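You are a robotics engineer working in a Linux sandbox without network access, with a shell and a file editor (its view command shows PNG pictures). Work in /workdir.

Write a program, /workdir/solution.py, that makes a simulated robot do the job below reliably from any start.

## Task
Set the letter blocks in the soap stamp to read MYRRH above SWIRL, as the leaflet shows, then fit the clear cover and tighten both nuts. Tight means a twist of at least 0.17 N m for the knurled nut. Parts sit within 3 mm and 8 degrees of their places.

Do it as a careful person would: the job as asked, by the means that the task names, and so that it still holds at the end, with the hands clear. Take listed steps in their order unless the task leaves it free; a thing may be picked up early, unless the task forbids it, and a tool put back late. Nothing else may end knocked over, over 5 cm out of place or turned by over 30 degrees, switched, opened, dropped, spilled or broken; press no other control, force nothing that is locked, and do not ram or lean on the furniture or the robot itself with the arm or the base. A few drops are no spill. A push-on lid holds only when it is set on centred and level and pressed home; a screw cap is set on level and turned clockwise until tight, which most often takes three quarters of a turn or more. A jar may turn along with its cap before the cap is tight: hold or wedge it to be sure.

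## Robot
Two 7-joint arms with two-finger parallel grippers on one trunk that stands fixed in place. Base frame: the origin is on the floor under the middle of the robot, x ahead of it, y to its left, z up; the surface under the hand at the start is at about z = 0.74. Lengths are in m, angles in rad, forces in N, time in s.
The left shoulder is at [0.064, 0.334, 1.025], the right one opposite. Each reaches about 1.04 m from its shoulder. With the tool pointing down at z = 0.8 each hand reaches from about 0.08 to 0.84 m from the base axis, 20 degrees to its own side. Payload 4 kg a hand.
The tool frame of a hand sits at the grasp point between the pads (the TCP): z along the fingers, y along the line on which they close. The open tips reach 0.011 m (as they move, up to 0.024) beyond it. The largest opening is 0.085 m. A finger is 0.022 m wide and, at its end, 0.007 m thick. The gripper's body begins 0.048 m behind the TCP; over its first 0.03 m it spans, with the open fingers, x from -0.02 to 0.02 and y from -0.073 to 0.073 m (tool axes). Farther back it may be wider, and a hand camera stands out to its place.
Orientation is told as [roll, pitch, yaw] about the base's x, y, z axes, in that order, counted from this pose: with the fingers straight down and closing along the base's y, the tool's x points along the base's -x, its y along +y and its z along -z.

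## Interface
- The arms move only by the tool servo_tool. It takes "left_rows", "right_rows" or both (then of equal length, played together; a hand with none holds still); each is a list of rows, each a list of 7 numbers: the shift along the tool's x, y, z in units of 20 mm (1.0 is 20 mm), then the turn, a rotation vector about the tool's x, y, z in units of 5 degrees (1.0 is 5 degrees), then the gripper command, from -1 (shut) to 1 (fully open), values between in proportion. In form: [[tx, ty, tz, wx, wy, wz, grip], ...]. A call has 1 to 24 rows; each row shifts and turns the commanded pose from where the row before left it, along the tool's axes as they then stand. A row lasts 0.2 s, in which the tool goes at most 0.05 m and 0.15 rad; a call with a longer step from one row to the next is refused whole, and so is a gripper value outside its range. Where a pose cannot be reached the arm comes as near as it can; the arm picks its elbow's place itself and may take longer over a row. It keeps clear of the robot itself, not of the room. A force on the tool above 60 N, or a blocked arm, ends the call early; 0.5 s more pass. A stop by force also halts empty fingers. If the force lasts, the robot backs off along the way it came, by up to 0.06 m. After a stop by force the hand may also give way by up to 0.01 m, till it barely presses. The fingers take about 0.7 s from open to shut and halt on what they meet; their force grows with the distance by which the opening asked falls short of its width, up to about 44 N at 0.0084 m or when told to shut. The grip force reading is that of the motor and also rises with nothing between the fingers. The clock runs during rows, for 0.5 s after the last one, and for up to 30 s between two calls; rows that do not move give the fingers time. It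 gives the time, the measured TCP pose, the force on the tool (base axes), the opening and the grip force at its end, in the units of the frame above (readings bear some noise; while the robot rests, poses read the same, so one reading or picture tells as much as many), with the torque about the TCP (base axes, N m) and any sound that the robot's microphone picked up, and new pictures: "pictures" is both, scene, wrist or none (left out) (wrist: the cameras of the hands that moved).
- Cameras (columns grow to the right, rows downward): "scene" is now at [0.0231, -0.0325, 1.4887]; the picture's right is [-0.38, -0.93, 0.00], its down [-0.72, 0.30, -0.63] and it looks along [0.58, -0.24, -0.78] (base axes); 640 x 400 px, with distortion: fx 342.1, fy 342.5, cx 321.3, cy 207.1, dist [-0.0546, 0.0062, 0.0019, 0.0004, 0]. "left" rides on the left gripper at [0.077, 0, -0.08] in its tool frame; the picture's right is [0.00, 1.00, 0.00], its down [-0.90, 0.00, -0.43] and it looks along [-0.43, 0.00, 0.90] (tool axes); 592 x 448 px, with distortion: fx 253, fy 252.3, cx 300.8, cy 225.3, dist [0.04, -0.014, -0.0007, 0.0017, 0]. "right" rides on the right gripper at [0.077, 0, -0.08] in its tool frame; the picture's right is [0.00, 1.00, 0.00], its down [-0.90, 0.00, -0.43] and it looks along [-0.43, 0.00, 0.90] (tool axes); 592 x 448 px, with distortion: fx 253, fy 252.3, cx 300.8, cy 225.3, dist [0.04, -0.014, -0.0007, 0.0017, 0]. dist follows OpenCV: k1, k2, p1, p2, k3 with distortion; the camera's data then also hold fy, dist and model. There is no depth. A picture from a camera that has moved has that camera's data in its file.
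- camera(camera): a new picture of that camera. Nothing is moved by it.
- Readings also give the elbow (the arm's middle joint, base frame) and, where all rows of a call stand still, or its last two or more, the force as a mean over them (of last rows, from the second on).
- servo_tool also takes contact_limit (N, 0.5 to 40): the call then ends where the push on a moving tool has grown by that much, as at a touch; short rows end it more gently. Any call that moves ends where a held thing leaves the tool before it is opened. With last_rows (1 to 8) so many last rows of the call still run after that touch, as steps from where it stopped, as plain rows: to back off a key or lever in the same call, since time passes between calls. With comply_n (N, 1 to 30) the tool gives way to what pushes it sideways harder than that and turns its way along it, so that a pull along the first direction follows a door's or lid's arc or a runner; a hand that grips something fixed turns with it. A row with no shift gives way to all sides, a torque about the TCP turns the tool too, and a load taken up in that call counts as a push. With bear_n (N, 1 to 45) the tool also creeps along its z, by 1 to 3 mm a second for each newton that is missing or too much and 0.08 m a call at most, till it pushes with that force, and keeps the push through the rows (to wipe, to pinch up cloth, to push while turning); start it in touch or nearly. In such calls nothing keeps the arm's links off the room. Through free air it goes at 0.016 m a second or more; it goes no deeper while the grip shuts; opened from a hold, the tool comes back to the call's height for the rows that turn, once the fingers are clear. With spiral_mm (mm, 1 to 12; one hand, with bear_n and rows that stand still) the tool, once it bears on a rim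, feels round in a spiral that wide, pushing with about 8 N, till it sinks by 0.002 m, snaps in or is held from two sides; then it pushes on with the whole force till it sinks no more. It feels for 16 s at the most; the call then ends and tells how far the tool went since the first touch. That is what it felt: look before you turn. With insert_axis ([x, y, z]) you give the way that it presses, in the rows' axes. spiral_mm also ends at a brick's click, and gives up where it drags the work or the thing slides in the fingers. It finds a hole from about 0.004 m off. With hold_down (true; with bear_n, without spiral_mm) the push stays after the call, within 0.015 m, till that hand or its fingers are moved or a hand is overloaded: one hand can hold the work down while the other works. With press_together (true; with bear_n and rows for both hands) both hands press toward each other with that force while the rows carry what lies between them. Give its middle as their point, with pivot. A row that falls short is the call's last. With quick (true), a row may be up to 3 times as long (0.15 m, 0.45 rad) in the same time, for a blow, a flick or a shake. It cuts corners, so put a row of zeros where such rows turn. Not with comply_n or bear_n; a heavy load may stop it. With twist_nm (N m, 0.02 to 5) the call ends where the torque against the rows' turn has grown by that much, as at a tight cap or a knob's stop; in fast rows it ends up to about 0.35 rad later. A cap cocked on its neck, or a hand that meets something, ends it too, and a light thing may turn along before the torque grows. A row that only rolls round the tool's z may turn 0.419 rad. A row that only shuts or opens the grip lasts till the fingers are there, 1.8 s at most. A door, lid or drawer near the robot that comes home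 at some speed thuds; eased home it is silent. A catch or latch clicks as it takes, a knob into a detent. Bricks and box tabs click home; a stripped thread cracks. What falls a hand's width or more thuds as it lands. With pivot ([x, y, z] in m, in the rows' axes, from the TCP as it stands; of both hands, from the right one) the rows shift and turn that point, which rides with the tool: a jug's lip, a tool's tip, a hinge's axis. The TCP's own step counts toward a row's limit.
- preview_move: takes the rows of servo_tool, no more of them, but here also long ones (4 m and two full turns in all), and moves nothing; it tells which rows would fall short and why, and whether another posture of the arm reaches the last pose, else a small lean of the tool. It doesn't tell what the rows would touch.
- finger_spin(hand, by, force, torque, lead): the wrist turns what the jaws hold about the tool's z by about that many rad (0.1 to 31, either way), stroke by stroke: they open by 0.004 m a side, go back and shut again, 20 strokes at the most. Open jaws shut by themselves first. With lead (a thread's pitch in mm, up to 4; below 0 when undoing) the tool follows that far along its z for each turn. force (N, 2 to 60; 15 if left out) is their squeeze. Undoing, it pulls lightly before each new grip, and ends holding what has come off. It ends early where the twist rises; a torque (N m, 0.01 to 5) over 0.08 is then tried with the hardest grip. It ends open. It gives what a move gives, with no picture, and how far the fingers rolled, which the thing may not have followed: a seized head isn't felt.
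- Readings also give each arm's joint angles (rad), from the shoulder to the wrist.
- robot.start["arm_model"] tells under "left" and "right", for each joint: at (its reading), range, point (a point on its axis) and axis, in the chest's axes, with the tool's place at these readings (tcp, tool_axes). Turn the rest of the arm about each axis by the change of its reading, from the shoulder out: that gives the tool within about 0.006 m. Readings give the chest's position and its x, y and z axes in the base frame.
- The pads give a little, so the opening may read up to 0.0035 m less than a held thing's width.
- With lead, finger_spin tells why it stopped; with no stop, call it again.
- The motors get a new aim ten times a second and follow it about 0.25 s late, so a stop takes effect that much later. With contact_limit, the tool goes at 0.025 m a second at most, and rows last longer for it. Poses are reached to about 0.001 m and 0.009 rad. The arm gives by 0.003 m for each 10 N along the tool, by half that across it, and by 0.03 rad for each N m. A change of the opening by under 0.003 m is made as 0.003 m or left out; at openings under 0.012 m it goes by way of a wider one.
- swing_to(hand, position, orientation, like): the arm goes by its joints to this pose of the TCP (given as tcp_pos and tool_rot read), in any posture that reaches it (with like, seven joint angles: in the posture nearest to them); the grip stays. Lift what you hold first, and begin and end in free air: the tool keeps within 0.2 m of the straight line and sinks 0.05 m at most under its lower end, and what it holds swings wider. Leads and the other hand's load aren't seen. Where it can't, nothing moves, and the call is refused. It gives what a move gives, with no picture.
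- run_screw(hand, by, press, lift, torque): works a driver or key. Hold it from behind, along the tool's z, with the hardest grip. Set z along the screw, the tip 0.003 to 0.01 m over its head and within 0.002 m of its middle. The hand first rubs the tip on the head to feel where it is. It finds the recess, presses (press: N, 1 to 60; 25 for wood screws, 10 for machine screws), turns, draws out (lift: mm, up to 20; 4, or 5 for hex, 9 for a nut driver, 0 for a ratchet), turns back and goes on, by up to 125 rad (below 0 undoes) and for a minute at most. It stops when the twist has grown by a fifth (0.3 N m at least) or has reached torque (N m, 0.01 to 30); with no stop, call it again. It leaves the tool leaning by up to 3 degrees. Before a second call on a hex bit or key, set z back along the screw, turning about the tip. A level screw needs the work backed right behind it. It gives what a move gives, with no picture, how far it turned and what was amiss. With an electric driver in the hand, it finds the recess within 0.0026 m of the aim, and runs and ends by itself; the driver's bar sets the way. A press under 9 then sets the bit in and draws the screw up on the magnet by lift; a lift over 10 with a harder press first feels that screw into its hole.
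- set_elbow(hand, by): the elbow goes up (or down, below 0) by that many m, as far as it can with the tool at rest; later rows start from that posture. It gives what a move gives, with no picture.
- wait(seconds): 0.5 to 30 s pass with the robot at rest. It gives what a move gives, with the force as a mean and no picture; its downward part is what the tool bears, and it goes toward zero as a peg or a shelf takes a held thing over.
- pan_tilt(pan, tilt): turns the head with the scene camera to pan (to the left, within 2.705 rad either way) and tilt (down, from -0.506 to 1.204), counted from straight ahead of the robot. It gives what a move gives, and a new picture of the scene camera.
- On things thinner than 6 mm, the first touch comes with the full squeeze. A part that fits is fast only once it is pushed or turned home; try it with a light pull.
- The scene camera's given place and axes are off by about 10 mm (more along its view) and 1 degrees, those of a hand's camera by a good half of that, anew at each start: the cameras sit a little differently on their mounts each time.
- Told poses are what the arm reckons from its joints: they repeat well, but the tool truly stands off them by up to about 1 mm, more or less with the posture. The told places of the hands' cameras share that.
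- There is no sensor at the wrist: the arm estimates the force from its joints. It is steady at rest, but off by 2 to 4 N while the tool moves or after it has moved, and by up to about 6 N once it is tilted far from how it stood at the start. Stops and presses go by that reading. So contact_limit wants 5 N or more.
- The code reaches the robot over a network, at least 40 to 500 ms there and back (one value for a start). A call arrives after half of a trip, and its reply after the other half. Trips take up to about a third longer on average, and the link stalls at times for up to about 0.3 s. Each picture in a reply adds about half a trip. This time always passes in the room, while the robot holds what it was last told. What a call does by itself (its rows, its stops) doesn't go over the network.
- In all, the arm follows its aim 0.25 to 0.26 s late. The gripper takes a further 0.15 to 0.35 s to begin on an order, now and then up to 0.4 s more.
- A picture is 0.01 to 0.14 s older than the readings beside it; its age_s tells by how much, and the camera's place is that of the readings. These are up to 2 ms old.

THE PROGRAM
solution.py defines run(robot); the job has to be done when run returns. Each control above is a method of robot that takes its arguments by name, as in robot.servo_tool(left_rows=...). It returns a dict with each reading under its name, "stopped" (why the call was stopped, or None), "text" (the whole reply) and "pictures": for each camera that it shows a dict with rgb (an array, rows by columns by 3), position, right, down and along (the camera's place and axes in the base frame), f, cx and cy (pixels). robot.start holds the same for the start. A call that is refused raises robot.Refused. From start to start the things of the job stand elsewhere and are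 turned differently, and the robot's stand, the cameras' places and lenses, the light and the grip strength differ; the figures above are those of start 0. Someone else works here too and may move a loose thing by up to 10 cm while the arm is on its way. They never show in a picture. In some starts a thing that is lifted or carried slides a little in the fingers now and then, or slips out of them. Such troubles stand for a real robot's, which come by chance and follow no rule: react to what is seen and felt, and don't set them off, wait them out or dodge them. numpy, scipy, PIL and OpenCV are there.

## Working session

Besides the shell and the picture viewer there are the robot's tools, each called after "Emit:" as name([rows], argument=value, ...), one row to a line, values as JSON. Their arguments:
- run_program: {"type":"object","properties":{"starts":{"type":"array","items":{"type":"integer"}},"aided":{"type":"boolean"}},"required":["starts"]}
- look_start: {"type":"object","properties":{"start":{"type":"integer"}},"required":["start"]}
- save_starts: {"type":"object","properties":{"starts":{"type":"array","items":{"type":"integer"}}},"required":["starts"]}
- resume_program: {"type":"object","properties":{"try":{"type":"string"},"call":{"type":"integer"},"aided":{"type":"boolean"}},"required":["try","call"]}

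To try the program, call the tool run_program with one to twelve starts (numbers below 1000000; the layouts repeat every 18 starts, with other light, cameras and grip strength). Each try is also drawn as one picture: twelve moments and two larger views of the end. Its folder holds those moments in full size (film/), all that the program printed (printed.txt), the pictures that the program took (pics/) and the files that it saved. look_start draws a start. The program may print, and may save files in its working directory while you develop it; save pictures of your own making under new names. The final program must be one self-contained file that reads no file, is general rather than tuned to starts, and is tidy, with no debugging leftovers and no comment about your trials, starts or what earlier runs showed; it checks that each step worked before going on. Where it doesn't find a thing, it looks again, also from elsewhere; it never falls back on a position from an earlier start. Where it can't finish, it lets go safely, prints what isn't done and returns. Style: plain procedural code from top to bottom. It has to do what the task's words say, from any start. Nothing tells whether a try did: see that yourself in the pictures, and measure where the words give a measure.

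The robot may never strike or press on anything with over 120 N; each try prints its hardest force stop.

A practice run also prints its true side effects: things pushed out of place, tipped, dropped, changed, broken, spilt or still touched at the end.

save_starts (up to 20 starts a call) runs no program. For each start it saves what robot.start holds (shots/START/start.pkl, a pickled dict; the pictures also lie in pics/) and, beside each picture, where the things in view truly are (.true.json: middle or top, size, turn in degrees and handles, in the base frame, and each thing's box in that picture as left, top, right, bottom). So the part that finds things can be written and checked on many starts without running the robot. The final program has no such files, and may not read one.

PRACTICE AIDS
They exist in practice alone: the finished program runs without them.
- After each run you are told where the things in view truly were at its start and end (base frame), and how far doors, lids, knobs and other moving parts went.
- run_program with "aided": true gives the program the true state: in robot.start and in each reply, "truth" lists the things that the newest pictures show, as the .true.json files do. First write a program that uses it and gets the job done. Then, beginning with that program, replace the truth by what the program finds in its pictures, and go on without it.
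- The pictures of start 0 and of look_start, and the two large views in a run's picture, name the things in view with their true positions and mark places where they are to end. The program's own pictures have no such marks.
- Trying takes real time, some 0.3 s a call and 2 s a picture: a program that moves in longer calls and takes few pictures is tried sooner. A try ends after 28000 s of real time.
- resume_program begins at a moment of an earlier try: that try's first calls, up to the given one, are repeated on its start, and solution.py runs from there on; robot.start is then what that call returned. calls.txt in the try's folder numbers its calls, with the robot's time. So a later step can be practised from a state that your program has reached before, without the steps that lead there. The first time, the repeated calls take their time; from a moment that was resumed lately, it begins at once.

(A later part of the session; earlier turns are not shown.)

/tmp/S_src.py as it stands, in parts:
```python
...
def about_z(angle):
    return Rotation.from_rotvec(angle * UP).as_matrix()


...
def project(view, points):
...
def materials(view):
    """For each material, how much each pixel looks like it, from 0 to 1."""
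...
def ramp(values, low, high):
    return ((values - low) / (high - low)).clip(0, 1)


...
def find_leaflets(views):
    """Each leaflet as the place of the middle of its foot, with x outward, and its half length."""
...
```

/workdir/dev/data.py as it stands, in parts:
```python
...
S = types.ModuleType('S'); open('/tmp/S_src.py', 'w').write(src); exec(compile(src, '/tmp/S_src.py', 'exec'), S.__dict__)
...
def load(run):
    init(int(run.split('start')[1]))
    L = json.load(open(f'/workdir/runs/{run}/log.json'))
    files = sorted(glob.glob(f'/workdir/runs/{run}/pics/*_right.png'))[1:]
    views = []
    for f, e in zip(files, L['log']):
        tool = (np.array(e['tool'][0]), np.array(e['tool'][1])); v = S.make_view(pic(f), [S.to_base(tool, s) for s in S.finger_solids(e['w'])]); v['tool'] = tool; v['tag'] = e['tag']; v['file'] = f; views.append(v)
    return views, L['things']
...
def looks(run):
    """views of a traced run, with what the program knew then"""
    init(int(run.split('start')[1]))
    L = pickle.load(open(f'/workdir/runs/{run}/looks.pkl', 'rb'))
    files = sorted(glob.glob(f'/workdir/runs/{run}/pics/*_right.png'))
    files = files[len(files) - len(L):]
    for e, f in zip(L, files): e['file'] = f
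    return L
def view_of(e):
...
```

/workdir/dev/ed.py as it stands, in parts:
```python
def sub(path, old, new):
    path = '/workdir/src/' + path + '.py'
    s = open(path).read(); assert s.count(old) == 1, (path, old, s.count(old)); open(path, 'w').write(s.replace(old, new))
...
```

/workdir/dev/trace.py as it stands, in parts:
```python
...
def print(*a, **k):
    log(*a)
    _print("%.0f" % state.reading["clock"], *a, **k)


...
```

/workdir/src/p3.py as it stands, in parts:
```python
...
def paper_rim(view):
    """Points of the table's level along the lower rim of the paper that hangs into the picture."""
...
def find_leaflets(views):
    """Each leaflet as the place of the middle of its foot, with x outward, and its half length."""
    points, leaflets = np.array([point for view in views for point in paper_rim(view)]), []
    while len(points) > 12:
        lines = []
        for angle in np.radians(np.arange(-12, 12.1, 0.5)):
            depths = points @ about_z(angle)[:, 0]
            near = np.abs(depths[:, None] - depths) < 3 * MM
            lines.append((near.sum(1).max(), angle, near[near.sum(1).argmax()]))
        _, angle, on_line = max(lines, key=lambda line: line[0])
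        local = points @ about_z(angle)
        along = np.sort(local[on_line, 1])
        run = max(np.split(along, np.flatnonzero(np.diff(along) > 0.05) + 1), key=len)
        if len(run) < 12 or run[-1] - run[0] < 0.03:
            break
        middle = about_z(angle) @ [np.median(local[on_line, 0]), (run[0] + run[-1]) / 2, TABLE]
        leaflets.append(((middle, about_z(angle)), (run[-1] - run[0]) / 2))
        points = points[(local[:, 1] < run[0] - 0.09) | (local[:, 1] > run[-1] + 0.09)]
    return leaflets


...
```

```bash
cd /workdir; cat src/p7.py; cat dev/trace.py dev/drop.py; cat dev/t47.py dev/t46.py
```

```text
# ---------------------------------------------------------------- the blocks and the cover

def bring_over(goals_on):
    """Brings the load over one of its goals on the stamp. Gives the tool's place for the load to be home."""
    for _ in range(4):
        tools = [tool_for(goal) for goal in goals_on(state.body)]
        order = sorted(range(len(tools)), key=lambda index: apart(tools[index], tool_place())[1])
        index = next((index for index in order if carry(tools[index])), None)
        if index is None:
            raise Mishap("the stamp is out of reach")
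        if refit_body(look()):
            return tool_for(goals_on(state.body)[index])
    raise Mishap("the stamp does not keep its place")


def lower_home(tool, entry):
    """Lowers the load by touch, and feels round if it lands on the rim at that height. True if it is home.

    A load that has slid down in the fingers is home a few millimetres early.
    """
    def height():
        return tool_place()[0][2] - tool[0][2]

    early = min(entry - 1.5 * MM, 9 * MM)
    if glide(raised(tool, entry + 8 * MM), step=0.006, contact_limit=8):
        log("above", ((tool_place()[0] - state.aim["right"][0]) / MM).round(1))
        glide(raised(tool, -4 * MM), step=0.002, contact_limit=6)
    log("down", ((tool_place()[0] - tool[0]) / MM).round(1), state.reading["right_wrist_force"])
    if early < height() < entry + 8 * MM:
        servo("right", [still_row("right")] * 4, bear_n=8, spiral_mm=3)
        state.aim["right"] = tool_place()
        log("spiral", ((tool_place()[0] - tool[0]) / MM).round(1))
    return height() < early


def block_is_set(view, slot):
    seat = seat_place(state.body, slot)
    block = read_block(view, seat)
    log("check", slot, block and (block.letter, round(block.score, 2), (to_local(seat, block.place[0]) / MM).round(1)))
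    return block and block.letter == TEXT[slot] and np.all(np.array(apart(block.place, seat)) < [1.7 * MM, 0.12])


def check_socket(slot, aslant):
    """Takes a new look at a socket, from above or from that far off. True if its block sits in it."""
    view = look_over(seat_place(state.body, slot)[0], aslant)
    refit_body(view)
    return block_is_set(view, slot)


def proofread(view, slots):
    """Strikes off a slot whose block shows neither in this view nor in one from straight above."""
    for slot in [slot for slot in slots if not block_is_set(view, slot)]:
        if not check_socket(slot, 0.0):
            state.filled.remove(slot)
            state.lost_at = seat_place(state.body, slot)[0]
            raise Mishap(f"the block {TEXT[slot]} does not sit in its socket")


def set_block(slot):
    def goals_on(body):
        return [seat_place(body, slot)]

    # A block that was lost over its socket may have dropped right into it.
    if state.lost_at is not None and check_socket(slot, 0.05) and check_socket(slot, -0.05):
        state.filled.append(slot)
        return
    fetch("block", TEXT[slot], goals_on(state.body))
    if not lower_home(bring_over(goals_on), BLOCK_HEIGHT - HEAD_HEIGHT):
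        raise Mishap("the block did not go into its socket")
    release()
    state.filled.append(slot)
    glide(raised(state.aim["right"], 0.016))
    view = look()
    refit_body(view)
    proofread(view, [slot])


def fit_cover():
    def goals_on(body):
        return [cover_place(body), cover_place((body[0], about_z(math.pi) @ body[1]))]

    gather("cover")
    view = look_over(state.body[0])
    refit_body(view)
    proofread(view, range(len(TEXT)))
    fetch("cover", "", goals_on(state.body))
    if not lower_home(bring_over(goals_on), STUD_HEIGHT - COLLAR_HEIGHT):
        raise Mishap("the cover did not go over the studs")
    release()
    state.covered = True
    glide(raised(state.aim["right"], 0.05))
    if not cover_is_on(look()) and not cover_is_on(look_over(state.body[0])):
        state.covered, state.lost_at = False, state.body[0]
        raise Mishap("the cover does not sit on the stamp")


def cover_is_on(view):
    refit_body(view)
    score, place = match_handle(view, cover_place(state.body), 6 * MM, [0])
    log("cover", round(score, 2), (to_local(cover_place(state.body), place[0]) / MM).round(1), apart(place, cover_place(state.body))[1].round(2))
    return score > 0.7 and apart(place, cover_place(state.body))[0] < 3.5 * MM


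# ---------------------------------------------------------------- the nuts

def two_hand_plan(body, end):
    """The left tool's place at the other end and the right tool's yaw for the nut of this end, or None.

    The hands have room for each other if the stamp lies across the table with this end to the right.
    """
    near, far = nut_place(body, end)[0], nut_place(body, 1 - end)[0]
    if abs(heading(far - near) - math.pi / 2) > 0.4 or far[0] > 0.53 or far[1] < -0.3:
        return None
    left = raised(make_grasp(moved(stamp(), body), math.pi * (1 - end), -0.6, STUDS[0, 0]).tool, 2 * MM)
    if (hand_clearance(left, FULL_OPENING, obstacles(far, stamp())) < 5 * MM
            or find_posture("left", [drawn_back(left, 0.1), left]) is None):
        return None
    yaw = heading(far - near) - 0.6
    angles = find_posture("right", [(near + height * UP, tool_frame(yaw)) for height in (0.08, 0.015)])
    return (left, yaw) if angles is not None and -2.5 < angles[6] < 2.8 - SPIN_SWEEP else None


def move_stamp(end):
    """Lifts the stamp by its sides and lays it where both hands can work at this end."""
    for _ in range(4):
        if two_hand_plan(state.body, end):
            return
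        grasp = best_grasp(stamp(), upright_grasps(stamp())) or any_grasp(stamp())
        if grasp is None:
            raise GiveUp("there is no room to take hold of the stamp")
        if take(stamp(), grasp):
            put_down(lambda place: two_hand_plan(place, end), wanted=(0.385, -0.22))
    raise Mishap("the stamp did not get to where both hands can work at it")


def steady_stamp(left):
    """The left hand takes hold of the stamp's sides at this place of its tool."""
    if not (travel(drawn_back(left, 0.1), "left", then=[left]) and glide(drawn_back(left, 0.03), hand="left")
            and glide(left, hand="left", step=0.005, contact_limit=8)):
        raise Mishap("the left hand did not get to the stamp")
    set_opening(0.0, "left")
    log("left", opening("left"), state.reading["left_wrist_force"], state.reading["left_grasp_force"])
    if abs(opening("left") - BODY_WIDTH) > 3.5 * MM:
        raise Mishap("the left hand did not close on the stamp as it should")


def free_stamp():
    if state.aim["left"][0][2] < 0.95:
        set_opening(FULL_OPENING, "left")
        glide(drawn_back(state.aim["left"], 0.1), hand="left")
        park("left")


def spin(angle, torque):
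    """Turns the nut with the fingers, clockwise if the angle is above 0. True if it ended at this torque."""
    reply = take_reading(state.robot.finger_spin(hand="right", by=angle, force=15, torque=torque,
                                                 lead=math.copysign(NUT_PITCH / MM, angle)))
    state.aim["right"], state.grip["right"] = tool_place(), 2 * opening() / FULL_OPENING - 1
    log("spin", reply.get("fingers rolled"), reply["stopped"], tool_place()[0], joints("right")[6], opening())
    return "torque" in (reply["stopped"] or "")


def run_down(tool):
    """Spins the nut down, two turns at a time, from this place of the tool. True if it comes tight on the cover.

    A nut that is tight gets a harder twist on top, as far as the fingers' grip allows, and is then tried again.
    One that is tight after a few turns has jammed on the thread.
    """
    for turns in range(2, 14, 2):
        if spin(4 * math.pi, 1.1 * NUT_TORQUE):
            spin(0.5, 1.6 * NUT_TORQUE)
            if spin(0.5, 1.1 * NUT_TORQUE):
                return turns > 4
        if opening() < 2 * NUT_RADIUS:
            break
        glide(raised(tool, -min(turns * NUT_PITCH, NUT_START - NUT_SEAT)))
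    return False


def unscrew():
    """Takes a nut that has not gone on well off its stud again, unless it has fallen off by itself."""
    for _ in range(8):
        if opening() < 2 * NUT_RADIUS - 3.5 * MM:
            return
        if opening() < 2 * NUT_RADIUS + 3.5 * MM:
            state.grip["right"], nut = -1.0, make_thing("nut", (np.zeros(3), np.eye(3)))
            pick_up(nut, inverse(make_grasp(nut, 0.0, 0.0).tool))
            return
        spin(-4 * math.pi, 4 * NUT_TORQUE)
    raise GiveUp("a nut is stuck on its stud")


def tighten_nut():
    end = max((end for end in (0, 1) if end not in state.nutted), key=lambda end: -nut_place(state.body, end)[0][1])
    gather("nut")
    move_stamp(end)
    yaw = two_hand_plan(state.body, end)[1]

    def goals_on(body):
        return [(nut_place(body, end, NUT_START)[0], tool_frame(yaw) @ state.load.hold[1])]

    fetch("nut", "", [within(nut_place(state.body, end), level_place(0, 0, 0, turn)) for turn in range(6)])
    bring_over(goals_on)
    plan = two_hand_plan(state.body, end)
    if plan is None:
        raise Mishap("the stamp has been moved")
    steady_stamp(plan[0])
    if not refit_body(look()):
        raise Mishap("the stamp has moved")
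    tool = tool_for(goals_on(state.body)[0])
    if not lower_home(tool, STUD_HEIGHT + NUT_HEIGHT - NUT_START):
        raise Mishap("the nut did not go onto the stud")
    state.load, state.lost_at = None, tool[0]
    if not run_down(tool):
        unscrew()
        raise Mishap("the nut did not come tight on the cover")
    state.nutted.append(end)
    rise()
    free_stamp()


# ---------------------------------------------------------------- the job

def let_go():
    """Leaves both hands empty and raised."""
    free_stamp()
    if state.load:
        put_down()
    else:
        set_opening(max(opening() + 8 * MM, 0.03))
        rise()


def next_step():
    """The first thing that is still to do, and the function that does it; None if the job is done."""
    for slot, letter in enumerate(TEXT):
        if slot not in state.filled:
            return f"set {letter} in socket {slot + 1}", functools.partial(set_block, slot)
    if not state.covered:
        return "fit the cover", fit_cover
    if len(state.nutted) < len(STUDS):
        return f"tighten nut {len(state.nutted) + 1}", tighten_nut
    return None


def do_the_job():
    """Takes the steps in their order. After a mishap it clears up, looks again and goes on from what it sees."""
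    tries, shaken = Counter(), False
    while next_step():
        name, step = next_step()
        tries[name] += 1
        if tries[name] > 8:
            raise GiveUp(f"it could not {name}")
        try:
            if shaken:
                let_go()
                if state.lost_at is not None:
                    note(look_over(state.lost_at))
                find_stamp()
            shaken = False
            step()
        except (Mishap, state.robot.Refused) as mishap:
            print(f"Trying again to {name}: {mishap}.")
            shaken = True


def run(robot):
    begin(robot)
    try:
        park("left")
        get_to_know_the_table()
        do_the_job()
        print("Done: the stamp reads MYRRH above SWIRL, the cover is on and both nuts are tight.")
    except GiveUp as reason:
        print(f"Not done, as {reason}. Still to do: {next_step()[0]}, and the steps after it.")
        try:
            let_go()
        except Mishap as mishap:
            print(f"While letting go: {mishap}.")
    park("right")


# ---- development aids (not part of the final program)
import pickle as _pickle, zlib as _zlib, sys as _sys, time as _time
_trace = open("trace.txt", "w")
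_print = print


def log(*a):
    _print("%7.1f" % state.reading["clock"], *a, file=_trace, flush=True)


def print(*a, **k):
    log(*a)
    _print("%.0f" % state.reading["clock"], *a, **k)


def _wrap(name, fmt):
    fn = globals()[name]

    def inner(*a, **k):
        try:
            log(">" + name, fmt(*a, **k))
        except Exception as e:
            log(">" + name, "?", e)
        return fn(*a, **k)
    globals()[name] = inner


def _th(t):
    return "%s %s %s %s %d s%.2f" % (t.kind, t.letter, t.rest, t.place[0].round(4), np.degrees(heading(t.place[1][:, 0])), t.score)


def _dump():
    d = {k: v for k, v in vars(state).items() if k != "robot"}
    d["reading"] = {k: v for k, v in d["reading"].items() if k not in ("pictures", "truth")}
    open("state_%06.1f.pkl" % state.reading["clock"], "wb").write(_zlib.compress(_pickle.dumps(d)))
    return ""


_wrap("take", lambda t, g: _th(t) + " turn %.2f lean %.2f room %.3f" % (g.turn, g.lean, g.room))
_wrap("put_down", lambda *a, **k: state.load.thing.kind)
_wrap("search", lambda f, h: (_sys._getframe(2).f_code.co_name, h.round(3)))
_wrap("raise_up", _th)
_wrap("rescue", lambda k, t: (k, state.lost_at.round(3)))
_wrap("unscrew", lambda: "")
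_wrap("move_stamp", lambda e: (e, _th(stamp())))
_wrap("set_block", lambda s: TEXT[s] + _dump())
_wrap("fit_cover", _dump)
_wrap("tighten_nut", _dump)
_take_reading = take_reading


def take_reading(reply):
    s = reply.get("stopped")
    if s and not any(w in s for w in ("as at a touch", "grew by", "changed by as much", "twist at the wrist rose", "it sank and bears")):
        log("STOPPED", s[:200], reply.get("right_tcp_pos"))
    e = reply.get("right_elbow")
    if e is not None and -e[1] > 0.52 + 1.5 * max(0, e[0] - 0.3):
        log("ELBOW", e, _sys._getframe(2).f_code.co_name, _sys._getframe(3).f_code.co_name, reply["right_tcp_pos"])
    if reply.get("sound"):
        log("SOUND", reply["sound"])
    return _take_reading(reply)


_know = get_to_know_the_table


def get_to_know_the_table():
    _know()
    log("errors", (state.errors * 1e3).round(1), _th(stamp()), [(f[0].round(3), round(h, 2)) for f, h in state.leaflets])
    log("things", "".join(sorted(t.letter for t in state.things if t.kind == "block")), "".join(sorted(t.letter for t in state.things if t.kind == "spare")),
        [(t.kind, t.rest) for t in state.things if not t.letter])


_look = look
_looks = []


def look():
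    view = _look()
    f = _sys._getframe(1)
    _looks.append(dict(who=f.f_code.co_name + "<" + f.f_back.f_code.co_name, clock=state.reading["clock"], tool=tool_place(), width=opening(), errors=state.errors,
                       told=view["told"], blinds=view["blinds"], things=list(state.things), leaflets=state.leaflets,
                       body=state.body, filled=list(state.filled), covered=state.covered, nutted=list(state.nutted), load=state.load))
    _pickle.dump(_looks, open("looks.pkl", "wb"))
    return view


_glide = glide
_ways = []


def glide(*places, hand="right", **k):
    before, start = joints(hand), state.aim[hand]
    ok = _glide(*places, hand=hand, **k)
    if len(places) > 2:
        _ways.append((before, [start, *places], joints(hand), state.reading["right_elbow"], ok))
        _pickle.dump(_ways, open("ways.pkl", "wb"))
    return ok


# ---- forced drops (development only)
_carry = carry
_drops = Counter()
_rng = None


def carry(goal):
    global _rng
    if _rng is None:
        _rng = np.random.default_rng(SEED + int(abs(state.body[0][0]) * 1e5))
    kind = state.load.thing.kind
    key = (kind, next_step()[0])
    fitting = _sys._getframe(1).f_code.co_name == "<genexpr>" or kind == "body"
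    if fitting and _drops[key] < DROPS.get(kind, (0,))[0] and _rng.random() < DROPS[kind][1]:
        angles = find_posture("right", [raised(goal, 0.065), goal])
        if angles is not None:
            _drops[key] += 1
            way = low_way(goal, angles)
            lo, hi = DROPS[kind][2]
            k = min(len(way) - 1, int(_rng.uniform(lo, hi) * len(way)))
            up = _rng.uniform(0, 0.012)
            way = [raised(p, up) for p in way]
            glide(*way[:k + 1], step=0.026)
            load, state.load = state.load, None
            log("FORCED DROP", kind, tool_place()[0].round(3), "rel", (to_local(state.body, to_base(tool_place(), load.hold[0])) / MM).round())
            state.grip["right"] = min(1.0, 2 * (load.width + 0.005) / FULL_OPENING - 1)
            rest = (way[k + 1:k + 4] + [way[min(k + 3, len(way) - 1)]] * 4)[:4]
            glide(*rest, step=0.026)
            glide(raised(state.aim["right"], 0.03))
            state.load = load
            set_opening(0.0)
    return _carry(goal)


_run_down = run_down


def run_down(tool):
    if globals().get("JAM") and not _drops["jam"] and _rng.random() < JAM:
        _drops["jam"] += 1
        log("FORCED JAM")
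        spin(4 * math.pi, 1.1 * NUT_TORQUE)
        return False
    return _run_down(tool)
from data import *
for run in [os.path.basename(p) for p in sorted(glob.glob('/workdir/runs/03[689]*'),key=lambda p:int(p.split('start')[1])%18)]:
    L=looks(run); err=[e for e in L if e['things']][0]['errors']
    X=[e for e in L if 'get_to_know' in e['who'] and 'views_of' not in e['who']][-3:]
    V=[view_of(dict(x,errors=err)) for x in X]
    out=[]
    base=[S.materials(v)['paper'] for v in V]
    for lo in (None,1.25,1.35):
        for v,b in zip(V,base):
            red,green,blue=cv2.split(S.smooth(v['rgb'],0.8)); light=(red+green+blue)/3; warm=(red-blue)/(light+0.1)
            v['materials']['paper']=b if lo is None else np.maximum(b,S.ramp(light,lo,lo+0.1)*S.ramp(-warm,-0.2,-0.14))
        out.append(' '.join('%.3f[%.2f,%.2f]'%(f[0][0],f[0][1]-h,f[0][1]+h) for f,h in S.find_leaflets(V)).ljust(40))
    print(run[1:].ljust(10),'|'.join(out))
from data import *
ims=[]
for run in ('038_start4','036_start7','036_start9'):
    L=looks(run); err=[e for e in L if e['things']][0]['errors']
    row=[]
    for x in [e for e in L if 'get_to_know' in e['who'] and 'views_of' not in e['who']][-3:]:
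        v=view_of(dict(x,errors=err)); im=pic(x['file'])['rgb'].copy()
        m=S.materials(v)['paper']>0.5
        im[m]=im[m]*[1,0.75,1]
        for p in S.paper_rim(v): cv2.circle(im,tuple(S.project(v,p).astype(int)),1,(255,0,0),-1)
        row.append(cv2.resize(im[:270],(444,202)))
        print(run,v['position'].round(2))
    ims.append(np.hstack(row))
Image.fromarray(np.vstack(ims)).save('/tmp/v.png')
```

```bash
cd /workdir; cat dev/data.py dev/ed.py dev/mk.sh dev/sumr.py dev/tr.sh; ls runs | tail -30; ls shots | head -30; python3 - <<'E'
import json,glob
for k in range(18):
    for f in sorted(glob.glob(f'/workdir/shots/{k}/pics/*scene*.true.json')):
        d=json.load(open(f))
        d=d if isinstance(d,list) else d.get('things',d)
        print(k,[(t.get('name'),t.get('middle') or t.get('top'),t.get('size'),t.get('turn')) for t in d if 'leaf' in str(t.get('name')) or 'sheet' in str(t.get('name')) or 'card' in str(t.get('name'))])
E
```

```text
import sys, json, glob, pickle, time, types
sys.path.insert(0, '/workdir/dev'); from lv import *
import os
src = ''.join(open(f).read() for f in sorted(glob.glob('/workdir/src/p*.py'))) + '\ndef log(*a): print(*a)\n'
S = types.ModuleType('S'); open('/tmp/S_src.py', 'w').write(src); exec(compile(src, '/tmp/S_src.py', 'exec'), S.__dict__)
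class Rb: pass
def init(k=0):
    r = Rb(); r.start = pickle.load(open(f'/workdir/shots/{k % 18}/start.pkl', 'rb')); S.begin(r)
def load(run):
    init(int(run.split('start')[1]))
    L = json.load(open(f'/workdir/runs/{run}/log.json'))
    files = sorted(glob.glob(f'/workdir/runs/{run}/pics/*_right.png'))[1:]
    views = []
    for f, e in zip(files, L['log']):
        tool = (np.array(e['tool'][0]), np.array(e['tool'][1])); v = S.make_view(pic(f), [S.to_base(tool, s) for s in S.finger_solids(e['w'])]); v['tool'] = tool; v['tag'] = e['tag']; v['file'] = f; views.append(v)
    return views, L['things']
RUNS = sorted(os.path.basename(p) for p in glob.glob('/workdir/runs/*') if os.path.exists(p + '/log.json'))
def calibrated(run):
    views, T = load(run)
    me, z, leaf = pickle.load(open(f'/workdir/runs/{run}/cal.pkl', 'rb'))
    me = np.r_[me, 0]
    S.state.errors, S.state.calibrated, S.state.leaflets = me, True, leaf
    return [S.aim_view(v, me) for v in views], T
def looks(run):
    """views of a traced run, with what the program knew then"""
    init(int(run.split('start')[1]))
    L = pickle.load(open(f'/workdir/runs/{run}/looks.pkl', 'rb'))
    files = sorted(glob.glob(f'/workdir/runs/{run}/pics/*_right.png'))
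    files = files[len(files) - len(L):]
    for e, f in zip(L, files): e['file'] = f
    return L
def view_of(e):
    st = S.state
    st.calibrated = True
    st.body, st.filled, st.covered, st.nutted = e['body'], e['filled'], e['covered'], e['nutted']
    p = pic(e['file'])
    if 'errors' in e:
        st.errors, st.things, st.leaflets, st.load = e['errors'], list(e['things']), e['leaflets'], e['load']
        p['position'] = e['told'][0]; blinds = e['blinds']
    else:
        st.errors = np.r_[e['mount'], 0]; blinds = [S.to_base(e['tool'], s) for s in S.finger_solids(e['width'])]
    v = S.make_view(p, blinds); v['tool'] = e['tool']
    return v
def sub(path, old, new):
    path = '/workdir/src/' + path + '.py'
    s = open(path).read(); assert s.count(old) == 1, (path, old, s.count(old)); open(path, 'w').write(s.replace(old, new))
def between(path, first, last, new):
    path = '/workdir/src/' + path + '.py'
    s = open(path).read(); a = s.index(first); b = s.index(last, a) if last else len(s); open(path, 'w').write(s[:a] + new + s[b:])
#!/bin/bash
cd /workdir && cat src/p?.py dev/trace.py "$@" > solution.py && python3 -c "import solution"
"""sumr.py NNN: the unusual lines of the traces of a run"""
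import sys, glob, re
for d in sorted(glob.glob(f'/workdir/runs/{sys.argv[1]}_start*'), key=lambda d: int(d.split('start')[-1])):
    L = open(d + '/trace.txt').read().splitlines()
    print('==', d.split('/')[-1], 'spirals', sum(' spiral ' in l for l in L), 'high', sum('high carry' in l for l in L), 'put_downs', sum('>put_down' in l for l in L))
    for l in L:
        if any(w in l for w in ('Trying', 'STOPPED', 'SOUND', 'Not done', '>rescue', '>raise_up', '>unscrew', 'refused', '>search', 'While')):
            print('  ', l[:190])
        if ' things ' in l and not l.split('things ')[1].startswith('HILMRRRSWY') or ' things ' in l and l.count('upright') != 3 or ' things ' in l and l.count('(') != 3:
            print('  ', l[:190])
#!/bin/bash
# tr.sh [run]: the main lines of the newest trace
r=${1:-$(ls -d /workdir/runs/* | tail -1 | xargs basename)}
grep -v " refit\| spin \| carried\|[0-9] nut \[\|find_stamp\|>move_stamp\| above \| check \|>tighten_nut\|>set_block\|>fit_cover" /workdir/runs/$r/trace.txt | cut -c1-${2:-120} | sed 's/Trying again to/RETRY/; s/  */ /g'
036_start9
037_start10
037_start11
037_start12
037_start13
037_start14
037_start15
037_start16
037_start17
038_start11
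038_start12
038_start13
038_start14
038_start15
038_start16
038_start17
038_start4
039_start18
039_start19
039_start20
039_start21
039_start22
039_start23
039_start24
039_start25
039_start26
039_start27
039_start28
039_start29
040_start3
0
1
10
100
1001
11
12
13
14
15
16
17
2
3
4
5
55555
6
7
8
9
999999
0 []
1 []
2 []
3 []
4 []
5 []
6 []
7 []
8 []
9 []
10 []
11 []
12 []
13 []
14 []
15 []
16 []
17 []
```

```bash
cd /workdir; ls shots/0 shots/0/pics; python3 - <<'E'
import json,glob
f=sorted(glob.glob('/workdir/shots/4/**/*scene*.true.json',recursive=True))
print(f)
d=json.load(open(f[0]))
print(str(d)[:3000])
E
```

```text
shots/0:
pics
start.pkl

shots/0/pics:
000_left.json
000_left.png
000_left.true.json
000_right.json
000_right.png
000_right.true.json
000_scene.json
000_scene.png
000_scene.true.json
['/workdir/shots/4/pics/000_scene.true.json']
{'time_s': 0.0, 'things': [{'name': 'stamp body', 'centre': [0.538, -0.408, 0.768], 'size': [0.144, 0.07, 0.055], 'yaw': -90.0, 'tilt': 0, 'foot_top_z': [0.74, 0.795], 'box': [349, 219, 400, 252]}, {'name': 'letter m block', 'centre': [0.421, -0.211, 0.754], 'size': [0.015, 0.018, 0.029], 'yaw': -12.0, 'tilt': 0, 'foot_top_z': [0.74, 0.769], 'box': [329, 280, 336, 290]}, {'name': 'letter y block', 'centre': [0.456, -0.539, 0.754], 'size': [0.015, 0.018, 0.029], 'yaw': -124.0, 'tilt': 0, 'foot_top_z': [0.74, 0.769], 'box': [421, 235, 427, 245]}, {'name': 'letter r block', 'centre': [0.405, -0.727, 0.754], 'size': [0.015, 0.018, 0.029], 'yaw': -15.0, 'tilt': 0, 'foot_top_z': [0.74, 0.769], 'box': [478, 229, 487, 238]}, {'name': 'letter r block', 'centre': [0.454, -0.432, 0.754], 'size': [0.015, 0.018, 0.029], 'yaw': -84.0, 'tilt': 0, 'foot_top_z': [0.74, 0.769], 'box': [391, 246, 399, 256]}, {'name': 'letter h block', 'centre': [0.697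, -0.243, 0.754], 'size': [0.015, 0.018, 0.029], 'yaw': -39.0, 'tilt': 0, 'foot_top_z': [0.74, 0.769], 'box': [306, 210, 312, 219]}, {'name': 'letter s block', 'centre': [0.532, -0.719, 0.749], 'size': [0.015, 0.018, 0.029], 'yaw': -57.0, 'tilt': 90, 'foot_top_z': [0.74, 0.758], 'box': [449, 206, 460, 215]}, {'name': 'letter w block', 'centre': [0.672, -0.638, 0.754], 'size': [0.015, 0.018, 0.029], 'yaw': -43.0, 'tilt': 0, 'foot_top_z': [0.74, 0.769], 'box': [409, 185, 416, 193]}, {'name': 'letter i block', 'centre': [0.471, -0.111, 0.754], 'size': [0.015, 0.018, 0.029], 'yaw': -46.0, 'tilt': 0, 'foot_top_z': [0.74, 0.769], 'box': [288, 277, 297, 287]}, {'name': 'letter r block', 'centre': [0.724, -0.668, 0.754], 'size': [0.015, 0.018, 0.029], 'yaw': -72.0, 'tilt': 0, 'foot_top_z': [0.74, 0.769], 'box': [407, 174, 415, 182]}, {'name': 'letter l block', 'centre': [0.431, -0.322, 0.754], 'size': [0.015, 0.018, 0.029], 'yaw': -95.0, 'tilt': 0, 'foot_top_z': [0.74, 0.769], 'box': [363, 264, 371, 274]}, {'name': 'stamp cover', 'centre': [0.646, -0.403, 0.755], 'size': [0.144, 0.066, 0.03], 'yaw': -92.0, 'tilt': 0, 'foot_top_z': [0.74, 0.77], 'box': [335, 202, 379, 226]}, {'name': 'knurled nut', 'centre': [0.634, -0.054, 0.748], 'size': [0.025, 0.025, 0.016], 'yaw': -70.0, 'tilt': 0, 'foot_top_z': [0.74, 0.756]}, {'name': 'knurled nut', 'centre': [0.689, -0.709, 0.748], 'size': [0.025, 0.025, 0.016], 'yaw': -101.0, 'tilt': 0, 'foot_top_z': [0.74, 0.756], 'box': [421, 180, 428, 186]}, {'name': 'spacer ring', 'centre': [0.491, 0.013, 0.745], 'size': [0.016, 0.016, 0.01], 'yaw': -90.0, 'tilt': 0, 'foot_top_z': [0.74, 0.75], 'box': [244, 291, 251, 297]}, {'name': 'spacer ring', 'centre': [0.496, 0.07, 0.745], 'size': [0.016, 0.016, 0.01], 'yaw': -90.0, 'tilt': 0, 'foot_top_z': [0.74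, 0.75], 'box': [224, 296, 230, 303]}]}
```

```bash
cd /workdir/dev; cat > /tmp/e.py <<'E'
from ed import sub, between
sub('p2', '''"paper": ramp(light, 1.0, 1.2) * ramp(warm, 0.0, 0.03) * ramp(-warm, -0.2, -0.14)}''',
 '''"paper": ramp(-warm, -0.2, -0.14) * np.maximum(ramp(light, 1.0, 1.2) * ramp(warm, 0.0, 0.03),
                                                           ramp(light, 1.25, 1.35))}''')
sub('p3', '''        local = points @ about_z(angle)
        along = np.sort(local[on_line, 1])
''', '''        local = points @ about_z(angle)
        depth = np.median(local[on_line, 0])
        along = np.sort(local[np.abs(local[:, 0] - depth) < LEAF_TOL, 1])
''')
sub('p3', '''about_z(angle) @ [np.median(local[on_line, 0]), (run[0]''', '''about_z(angle) @ [depth, (run[0]''')
E
python3 /tmp/e.py 2>&1 || (cd /workdir/dev && PYTHONPATH=. python3 /tmp/e.py)
cat > t48.py <<'E'
from data import *
for run in [os.path.basename(p) for p in sorted(glob.glob('/workdir/runs/03[689]*'),key=lambda p:int(p.split('start')[1])%18)]:
    L=looks(run); err=[e for e in L if e['things']][0]['errors']
    X=[e for e in L if 'get_to_know' in e['who'] and 'views_of' not in e['who']][-3:]
    V=[view_of(dict(x,errors=err)) for x in X]
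    out=[]
    for tol in (0.003,0.006,0.01):
        S.LEAF_TOL=tol
        out.append(' '.join('%.3f[%.2f,%.2f]'%(f[0][0],f[0][1]-h,f[0][1]+h) for f,h in S.find_leaflets(V)).ljust(40))
    print(run[1:].ljust(10),'|'.join(out))
E
python3 t48.py
```

```text
Traceback (most recent call last):
  File "/tmp/e.py", line 1, in <module>
    from ed import sub, between
ModuleNotFoundError: No module named 'ed'
39_start18 0.776[-0.46,-0.04]                      |0.776[-0.46,-0.04]                      |0.776[-0.46,-0.04]                      
36_start0  0.776[-0.46,-0.04]                      |0.776[-0.46,-0.04]                      |0.776[-0.47,-0.04]                      
39_start19 0.829[-0.51,-0.08] 0.825[0.13,0.23]     |0.829[-0.51,-0.07] 0.824[0.12,0.23]     |0.829[-0.52,-0.07] 0.824[0.12,0.23]     
36_start1  0.830[-0.51,-0.07] 0.826[0.12,0.23]     |0.830[-0.51,-0.07] 0.826[0.12,0.23]     |0.830[-0.52,-0.06] 0.826[0.12,0.23]     
39_start20 0.769[-0.58,-0.14] 0.773[0.01,0.23]     |0.769[-0.58,-0.14] 0.773[0.01,0.23]     |0.769[-0.59,-0.13] 0.773[0.01,0.23]     
36_start2  0.768[-0.58,-0.14] 0.774[0.01,0.23]     |0.768[-0.58,-0.14] 0.774[0.01,0.23]     |0.768[-0.59,-0.13] 0.774[0.01,0.23]     
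36_start3  0.766[-0.55,-0.11] 0.775[0.07,0.23]     |0.766[-0.55,-0.11] 0.775[0.06,0.23]     |0.766[-0.56,-0.10] 0.775[0.06,0.23]     
39_start21 0.767[-0.55,-0.11] 0.775[0.07,0.23]     |0.767[-0.55,-0.10] 0.775[0.07,0.23]     |0.767[-0.56,-0.10] 0.775[0.07,0.23]     
38_start4  0.756[-0.63,-0.32] 0.774[0.01,0.23]     |0.753[-0.63,-0.21] 0.774[0.01,0.23]     |0.753[-0.64,-0.20] 0.774[0.01,0.23]     
39_start22 0.753[-0.64,-0.21] 0.777[0.02,0.23]     |0.753[-0.64,-0.21] 0.777[0.01,0.23]     |0.753[-0.64,-0.21] 0.777[0.01,0.23]     
36_start4  0.753[-0.63,-0.21] 0.774[0.02,0.23]     |0.753[-0.64,-0.20] 0.774[0.01,0.23]     |0.753[-0.64,-0.20] 0.774[0.01,0.23]     
39_start23 0.817[-0.56,-0.12] 0.823[0.02,0.22]     |0.817[-0.56,-0.12] 0.823[0.02,0.22]     |0.817[-0.57,-0.12] 0.823[0.02,0.22]     
36_start5  0.816[-0.57,-0.14] 0.827[0.01,0.23]     |0.816[-0.57,-0.13] 0.827[0.01,0.23]     |0.816[-0.58,-0.13] 0.827[0.01,0.23]     
36_start6  0.771[-0.42,0.00]                       |0.771[-0.43,0.00]                       |0.771[-0.43,0.00]                       
39_start24 0.773[-0.42,-0.00]                      |0.773[-0.43,-0.00]                      |0.773[-0.43,0.00]                       
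36_start7  0.787[-0.66,-0.32] 0.775[0.01,0.23]     |0.787[-0.66,-0.24] 0.775[0.01,0.23]     |0.787[-0.66,-0.24] 0.775[0.01,0.23]     
39_start25 0.789[-0.66,-0.24] 0.781[0.02,0.23]     |0.789[-0.66,-0.24] 0.781[0.02,0.23]     |0.789[-0.67,-0.23] 0.781[0.02,0.23]     
36_start8  0.822[-0.49,-0.06]                      |0.822[-0.49,-0.05]                      |0.822[-0.50,-0.05]                      
39_start26 0.822[-0.49,-0.05]                      |0.822[-0.49,-0.05]                      |0.822[-0.49,-0.05]                      
39_start27 0.766[-0.32,-0.01]                      |0.764[-0.35,-0.01]                      |0.764[-0.35,-0.01]                      
36_start9  0.764[-0.33,-0.05]                      |0.763[-0.35,-0.05]                      |0.762[-0.36,-0.05]                      
39_start28 0.885[-0.48,-0.06] 0.879[0.17,0.21]     |0.885[-0.48,-0.06] 0.879[0.17,0.21]     |0.885[-0.49,-0.06] 0.879[0.17,0.21]     
38_start11 0.831[-0.50,-0.08] 0.829[0.11,0.23]     |0.831[-0.50,-0.07] 0.829[0.11,0.23]     |0.831[-0.51,-0.06] 0.829[0.11,0.23]     
39_start29 0.829[-0.50,-0.06] 0.828[0.12,0.23]     |0.829[-0.50,-0.06] 0.828[0.12,0.23]     |0.829[-0.50,-0.06] 0.828[0.12,0.23]     
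38_start12 0.775[-0.54,-0.08]                      |0.775[-0.55,-0.08]                      |0.775[-0.55,-0.07]                      
38_start13 0.768[-0.50,-0.06]                      |0.768[-0.50,-0.06]                      |0.768[-0.51,-0.05]                      
38_start14 0.828[-0.55,-0.12] 0.826[0.07,0.23]     |0.828[-0.56,-0.12] 0.826[0.07,0.23]     |0.828[-0.56,-0.11] 0.826[0.07,0.23]     
38_start15 0.764[-0.53,-0.09] 0.774[0.06,0.23]     |0.764[-0.53,-0.08] 0.774[0.06,0.23]     |0.764[-0.54,-0.08] 0.774[0.06,0.23]     
38_start16 0.814[-0.38,0.02]                       |0.813[-0.40,0.02]                       |0.813[-0.41,0.02]                       
38_start17 0.783[-0.58,-0.14]                      |0.783[-0.58,-0.14]                      |0.783[-0.59,-0.13]                      
```

```bash
cd /workdir/dev; sed -i 's/LEAF_TOL/6 * MM/' ../src/p3.py; cat > t49.py <<'E'
from data import *
ims=[]
for run in ('036_start9','039_start27'):
    L=looks(run); err=[e for e in L if e['things']][0]['errors']
    row=[]
    pts=[]
    for x in [e for e in L if 'get_to_know' in e['who'] and 'views_of' not in e['who']][-3:]:
        v=view_of(dict(x,errors=err)); im=pic(x['file'])['rgb'].copy()
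        m=S.materials(v)['paper']>0.5
        im[m]=im[m]*[1,0.75,1]
        R=S.paper_rim(v); pts+=R
        for p in R: cv2.circle(im,tuple(S.project(v,p).astype(int)),1,(255,0,0),-1)
        row.append(im[:270])
    ims.append(np.hstack(row))
    pts=np.array(pts); pts=pts[np.argsort(pts[:,1])]
    print(run,[(round(p[1],2),round(p[0],3)) for p in pts[::12].tolist()])
Image.fromarray(np.vstack(ims)).save('/tmp/v.png')
E
python3 t49.py
```

```text
036_start9 [(-0.6, 0.872), (-0.58, 0.858), (-0.56, 0.841), (-0.54, 0.824), (-0.52, 0.808), (-0.5, 0.789), (-0.48, 0.77), (-0.45, 0.751), (-0.43, 0.733), (-0.4, 0.838), (-0.37, 0.831), (-0.35, 0.749), (-0.33, 0.749), (-0.31, 0.748), (-0.29, 0.75), (-0.28, 0.752), (-0.27, 0.753), (-0.26, 0.755), (-0.24, 0.76), (-0.23, 0.762), (-0.22, 0.759), (-0.21, 0.761), (-0.19, 0.762), (-0.18, 0.765), (-0.17, 0.768), (-0.16, 0.769), (-0.14, 0.771), (-0.13, 0.773), (-0.12, 0.774), (-0.11, 0.776), (-0.1, 0.778), (-0.08, 0.779), (-0.07, 0.784), (-0.06, 0.783), (-0.04, 0.856), (-0.01, 0.817)]
039_start27 [(-0.59, 0.846), (-0.57, 0.831), (-0.55, 0.816), (-0.53, 0.8), (-0.5, 0.784), (-0.48, 0.767), (-0.46, 0.749), (-0.44, 0.734), (-0.4, 0.83), (-0.38, 0.833), (-0.35, 0.816), (-0.33, 0.749), (-0.31, 0.748), (-0.29, 0.749), (-0.28, 0.75), (-0.27, 0.753), (-0.25, 0.754), (-0.24, 0.755), (-0.23, 0.757), (-0.21, 0.759), (-0.2, 0.76), (-0.19, 0.762), (-0.18, 0.764), (-0.16, 0.767), (-0.15, 0.769), (-0.14, 0.771), (-0.13, 0.771), (-0.11, 0.773), (-0.1, 0.776), (-0.09, 0.779), (-0.08, 0.778), (-0.06, 0.78), (-0.05, 0.783), (-0.03, 0.787), (-0.01, 0.917)]
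```

View /tmp/v.png

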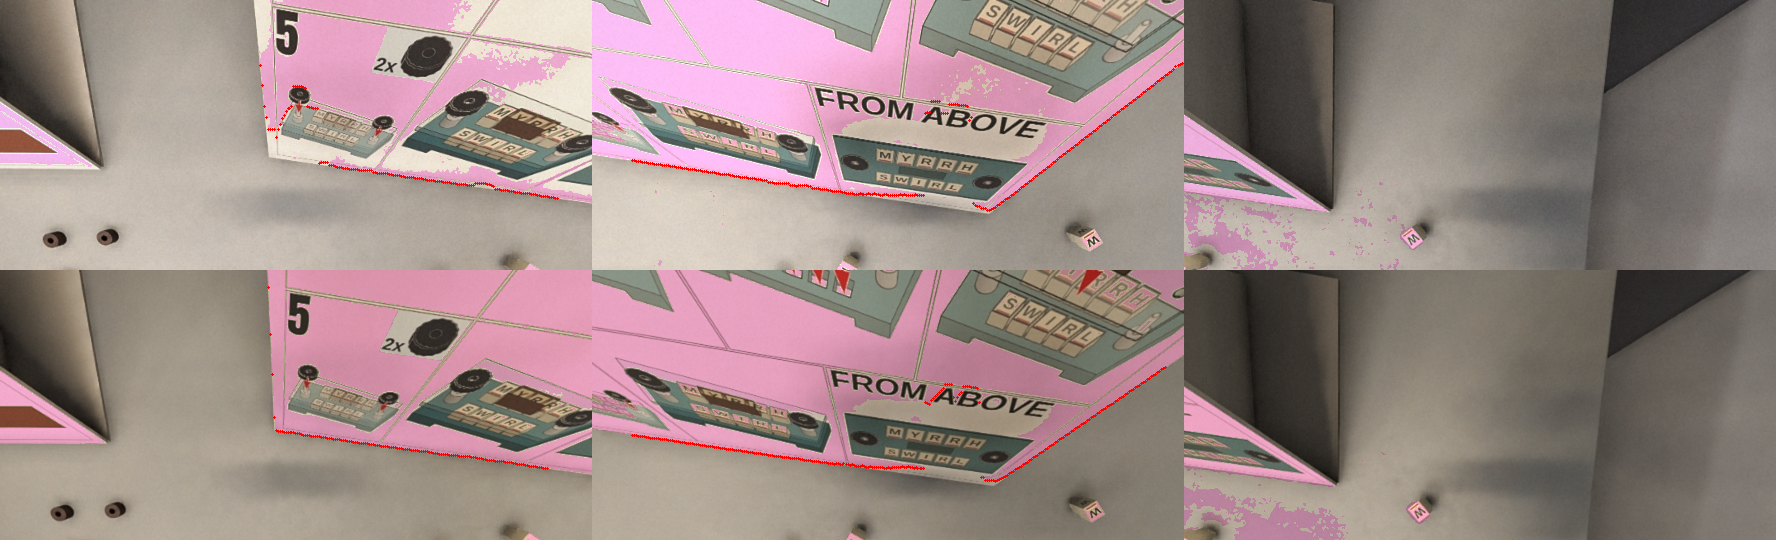

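```bash
cd /workdir/dev; sed -i 's/np.diff(along) > 0.05/np.diff(along) > GAP/' ../src/p3.py; sed -i 's/for tol in (0.003,0.006,0.01):/for tol in (0.05,0.085,0.1):/; s/S.LEAF_TOL=tol/S.GAP=tol/' t48.py; python3 t48.py | awk -F'|' '{a=$1; sub(/^[^ ]+ +/,"",a); if (a!=$2 || $2!=$3) print}'
```

```text
39_start27 0.764[-0.35,-0.01]                      |0.759[-0.44,-0.01]                      |0.759[-0.44,-0.01]                      
36_start9  0.763[-0.35,-0.05]                      |0.757[-0.44,-0.05]                      |0.757[-0.44,-0.05]                      
```

```bash
cd /workdir; sed -i 's/np.diff(along) > GAP/np.diff(along) > 0.09/' src/p3.py; python3 - <<'E'
import json,glob
for k in range(18):
    d=json.load(open(f'/workdir/shots/{k}/pics/000_scene.true.json'))
    print(k,[(t['centre'],t['yaw']) for t in d['things'] if t['name']=='stamp body'], [ {kk:vv for kk,vv in t.items() if kk not in ('name','centre','size','yaw','tilt','foot_top_z','box')} for t in d['things'] if len(t)>7], [kk for kk in d if kk not in ('time_s','things')])
E
grep -h errors runs/039_start*/trace.txt | cut -c1-140; ls start0 start0/pics runs/039_start18
```

```text
0 [([0.488, -0.262, 0.768], -21.0)] [] []
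1 [([0.468, -0.24, 0.768], 95.0)] [] []
2 [([0.408, -0.416, 0.768], 101.0)] [] []
3 [([0.478, -0.341, 0.768], 89.0)] [] []
4 [([0.538, -0.408, 0.768], -90.0)] [] []
5 [([0.617, -0.432, 0.768], -21.0)] [] []
6 [([0.538, -0.25, 0.768], -90.0)] [] []
7 [([0.538, -0.41, 0.768], -93.0)] [] []
8 [([0.599, -0.263, 0.768], -95.0)] [] []
9 [([0.368, -0.115, 0.768], -113.0)] [] []
10 [([0.668, -0.225, 0.768], -85.0)] [] []
11 [([0.588, -0.3, 0.768], -90.0)] [] []
12 [([0.437, -0.246, 0.768], 141.0)] [] []
13 [([0.435, -0.223, 0.768], -132.0)] [] []
14 [([0.486, -0.232, 0.768], 51.0)] [] []
15 [([0.542, -0.356, 0.768], -90.0)] [] []
16 [([0.579, -0.259, 0.768], -97.0)] [] []
17 [([0.549, -0.294, 0.768], -99.0)] [] []
   70.0 errors [ 1.1 -0.1  5.9 -5.4 -7.5  0.3  2.4] body  upright [ 0.4875 -0.2627  0.758 ] 159 s1.00 [(array([ 0.776, -0.246,  0.74 ]), np.
   73.0 errors [ -3.3  -3.7 -10.4   1.5  -2.6   6.4   2.5] body  upright [ 0.4681 -0.2389  0.758 ] -84 s1.00 [(array([ 0.829, -0.295,  0.74 
   86.3 errors [ 1.  -0.8  8.5 -5.6 19.1 -5.2  1.9] body  upright [ 0.4081 -0.4163  0.758 ] -78 s1.00 [(array([ 0.768, -0.356,  0.74 ]), np.
   71.4 errors [ 2.   0.5 -6.2 -5.2  2.4  0.3  1.1] body  upright [ 0.478  -0.3403  0.758 ] -90 s1.00 [(array([ 0.766, -0.323,  0.74 ]), np.
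   69.2 errors [ 1.7 -2.6 -7.6 -2.2 -1.5 -3.   1.4] body  upright [ 0.5385 -0.4088  0.758 ] -90 s1.00 [(array([ 0.755, -0.413,  0.74 ]), np.
   77.5 errors [  9.3   0.3  -7.4   5.1   4.1 -15.4   1.5] body  upright [ 0.6171 -0.4313  0.758 ] 159 s1.00 [(array([ 0.817, -0.34 ,  0.74 
   78.6 errors [ 2.1  0.8  0.5  5.8  7.2 -0.2  2.1] body  upright [ 0.5386 -0.2508  0.758 ] -90 s1.00 [(array([ 0.773, -0.212,  0.74 ]), np.
   70.5 errors [-2.3  1.9  2.3  0.5  5.3  3.5  0.8] body  upright [ 0.5387 -0.4095  0.758 ] -92 s1.00 [(array([ 0.79 , -0.447,  0.74 ]), np.
   66.2 errors [-1.4  0.4 -4.1  0.9  5.4  1.4  1.4] body  upright [ 0.5986 -0.2629  0.758 ] -95 s1.00 [(array([ 0.822, -0.27 ,  0.74 ]), np.
   73.6 errors [-2.5 -4.5 -5.1 -6.1  7.1  3.2  1.8] body  upright [ 0.3678 -0.1156  0.758 ] -113 s1.00 [(array([ 0.766, -0.17 ,  0.74 ]), np
   66.2 errors [  9.4   0.1  16.6 -15.8  -4.7   3.6   1.9] body  upright [ 0.6683 -0.2258  0.758 ] -85 s1.00 [(array([ 0.885, -0.271,  0.74 
   78.8 errors [ 1.1 -3.2 -2.1 -0.5 -3.9  3.7  0.8] body  upright [ 0.5881 -0.2994  0.758 ] -90 s1.00 [(array([ 0.829, -0.279,  0.74 ]), np.
runs/039_start18:
calls.txt
film
film.png
looks.pkl
pics
printed.txt
solution.py
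state_0070.0.pkl
state_0101.5.pkl
state_0140.9.pkl
state_0173.4.pkl
state_0212.9.pkl
state_0250.9.pkl
state_0293.5.pkl
state_0321.7.pkl
state_0348.5.pkl
state_0375.4.pkl
state_0400.2.pkl
state_0428.4.pkl
state_0708.9.pkl
trace.txt
ways.pkl

start0:
pics

start0/pics:
000_left.json
000_left.png
000_right.json
000_right.png
000_scene.json
000_scene.png
```

```bash
cd /workdir; python3 -c "
from PIL import Image
a=Image.open('start0/pics/000_right.png'); b=Image.open('start0/pics/000_scene.png'); print(a.size,b.size)
im=Image.new('RGB',(a.width+b.width,max(a.height,b.height))); im.paste(a,(0,0)); im.paste(b,(a.width,0)); im.save('/tmp/v.png')"
```

```text
(592, 448) (640, 400)
```

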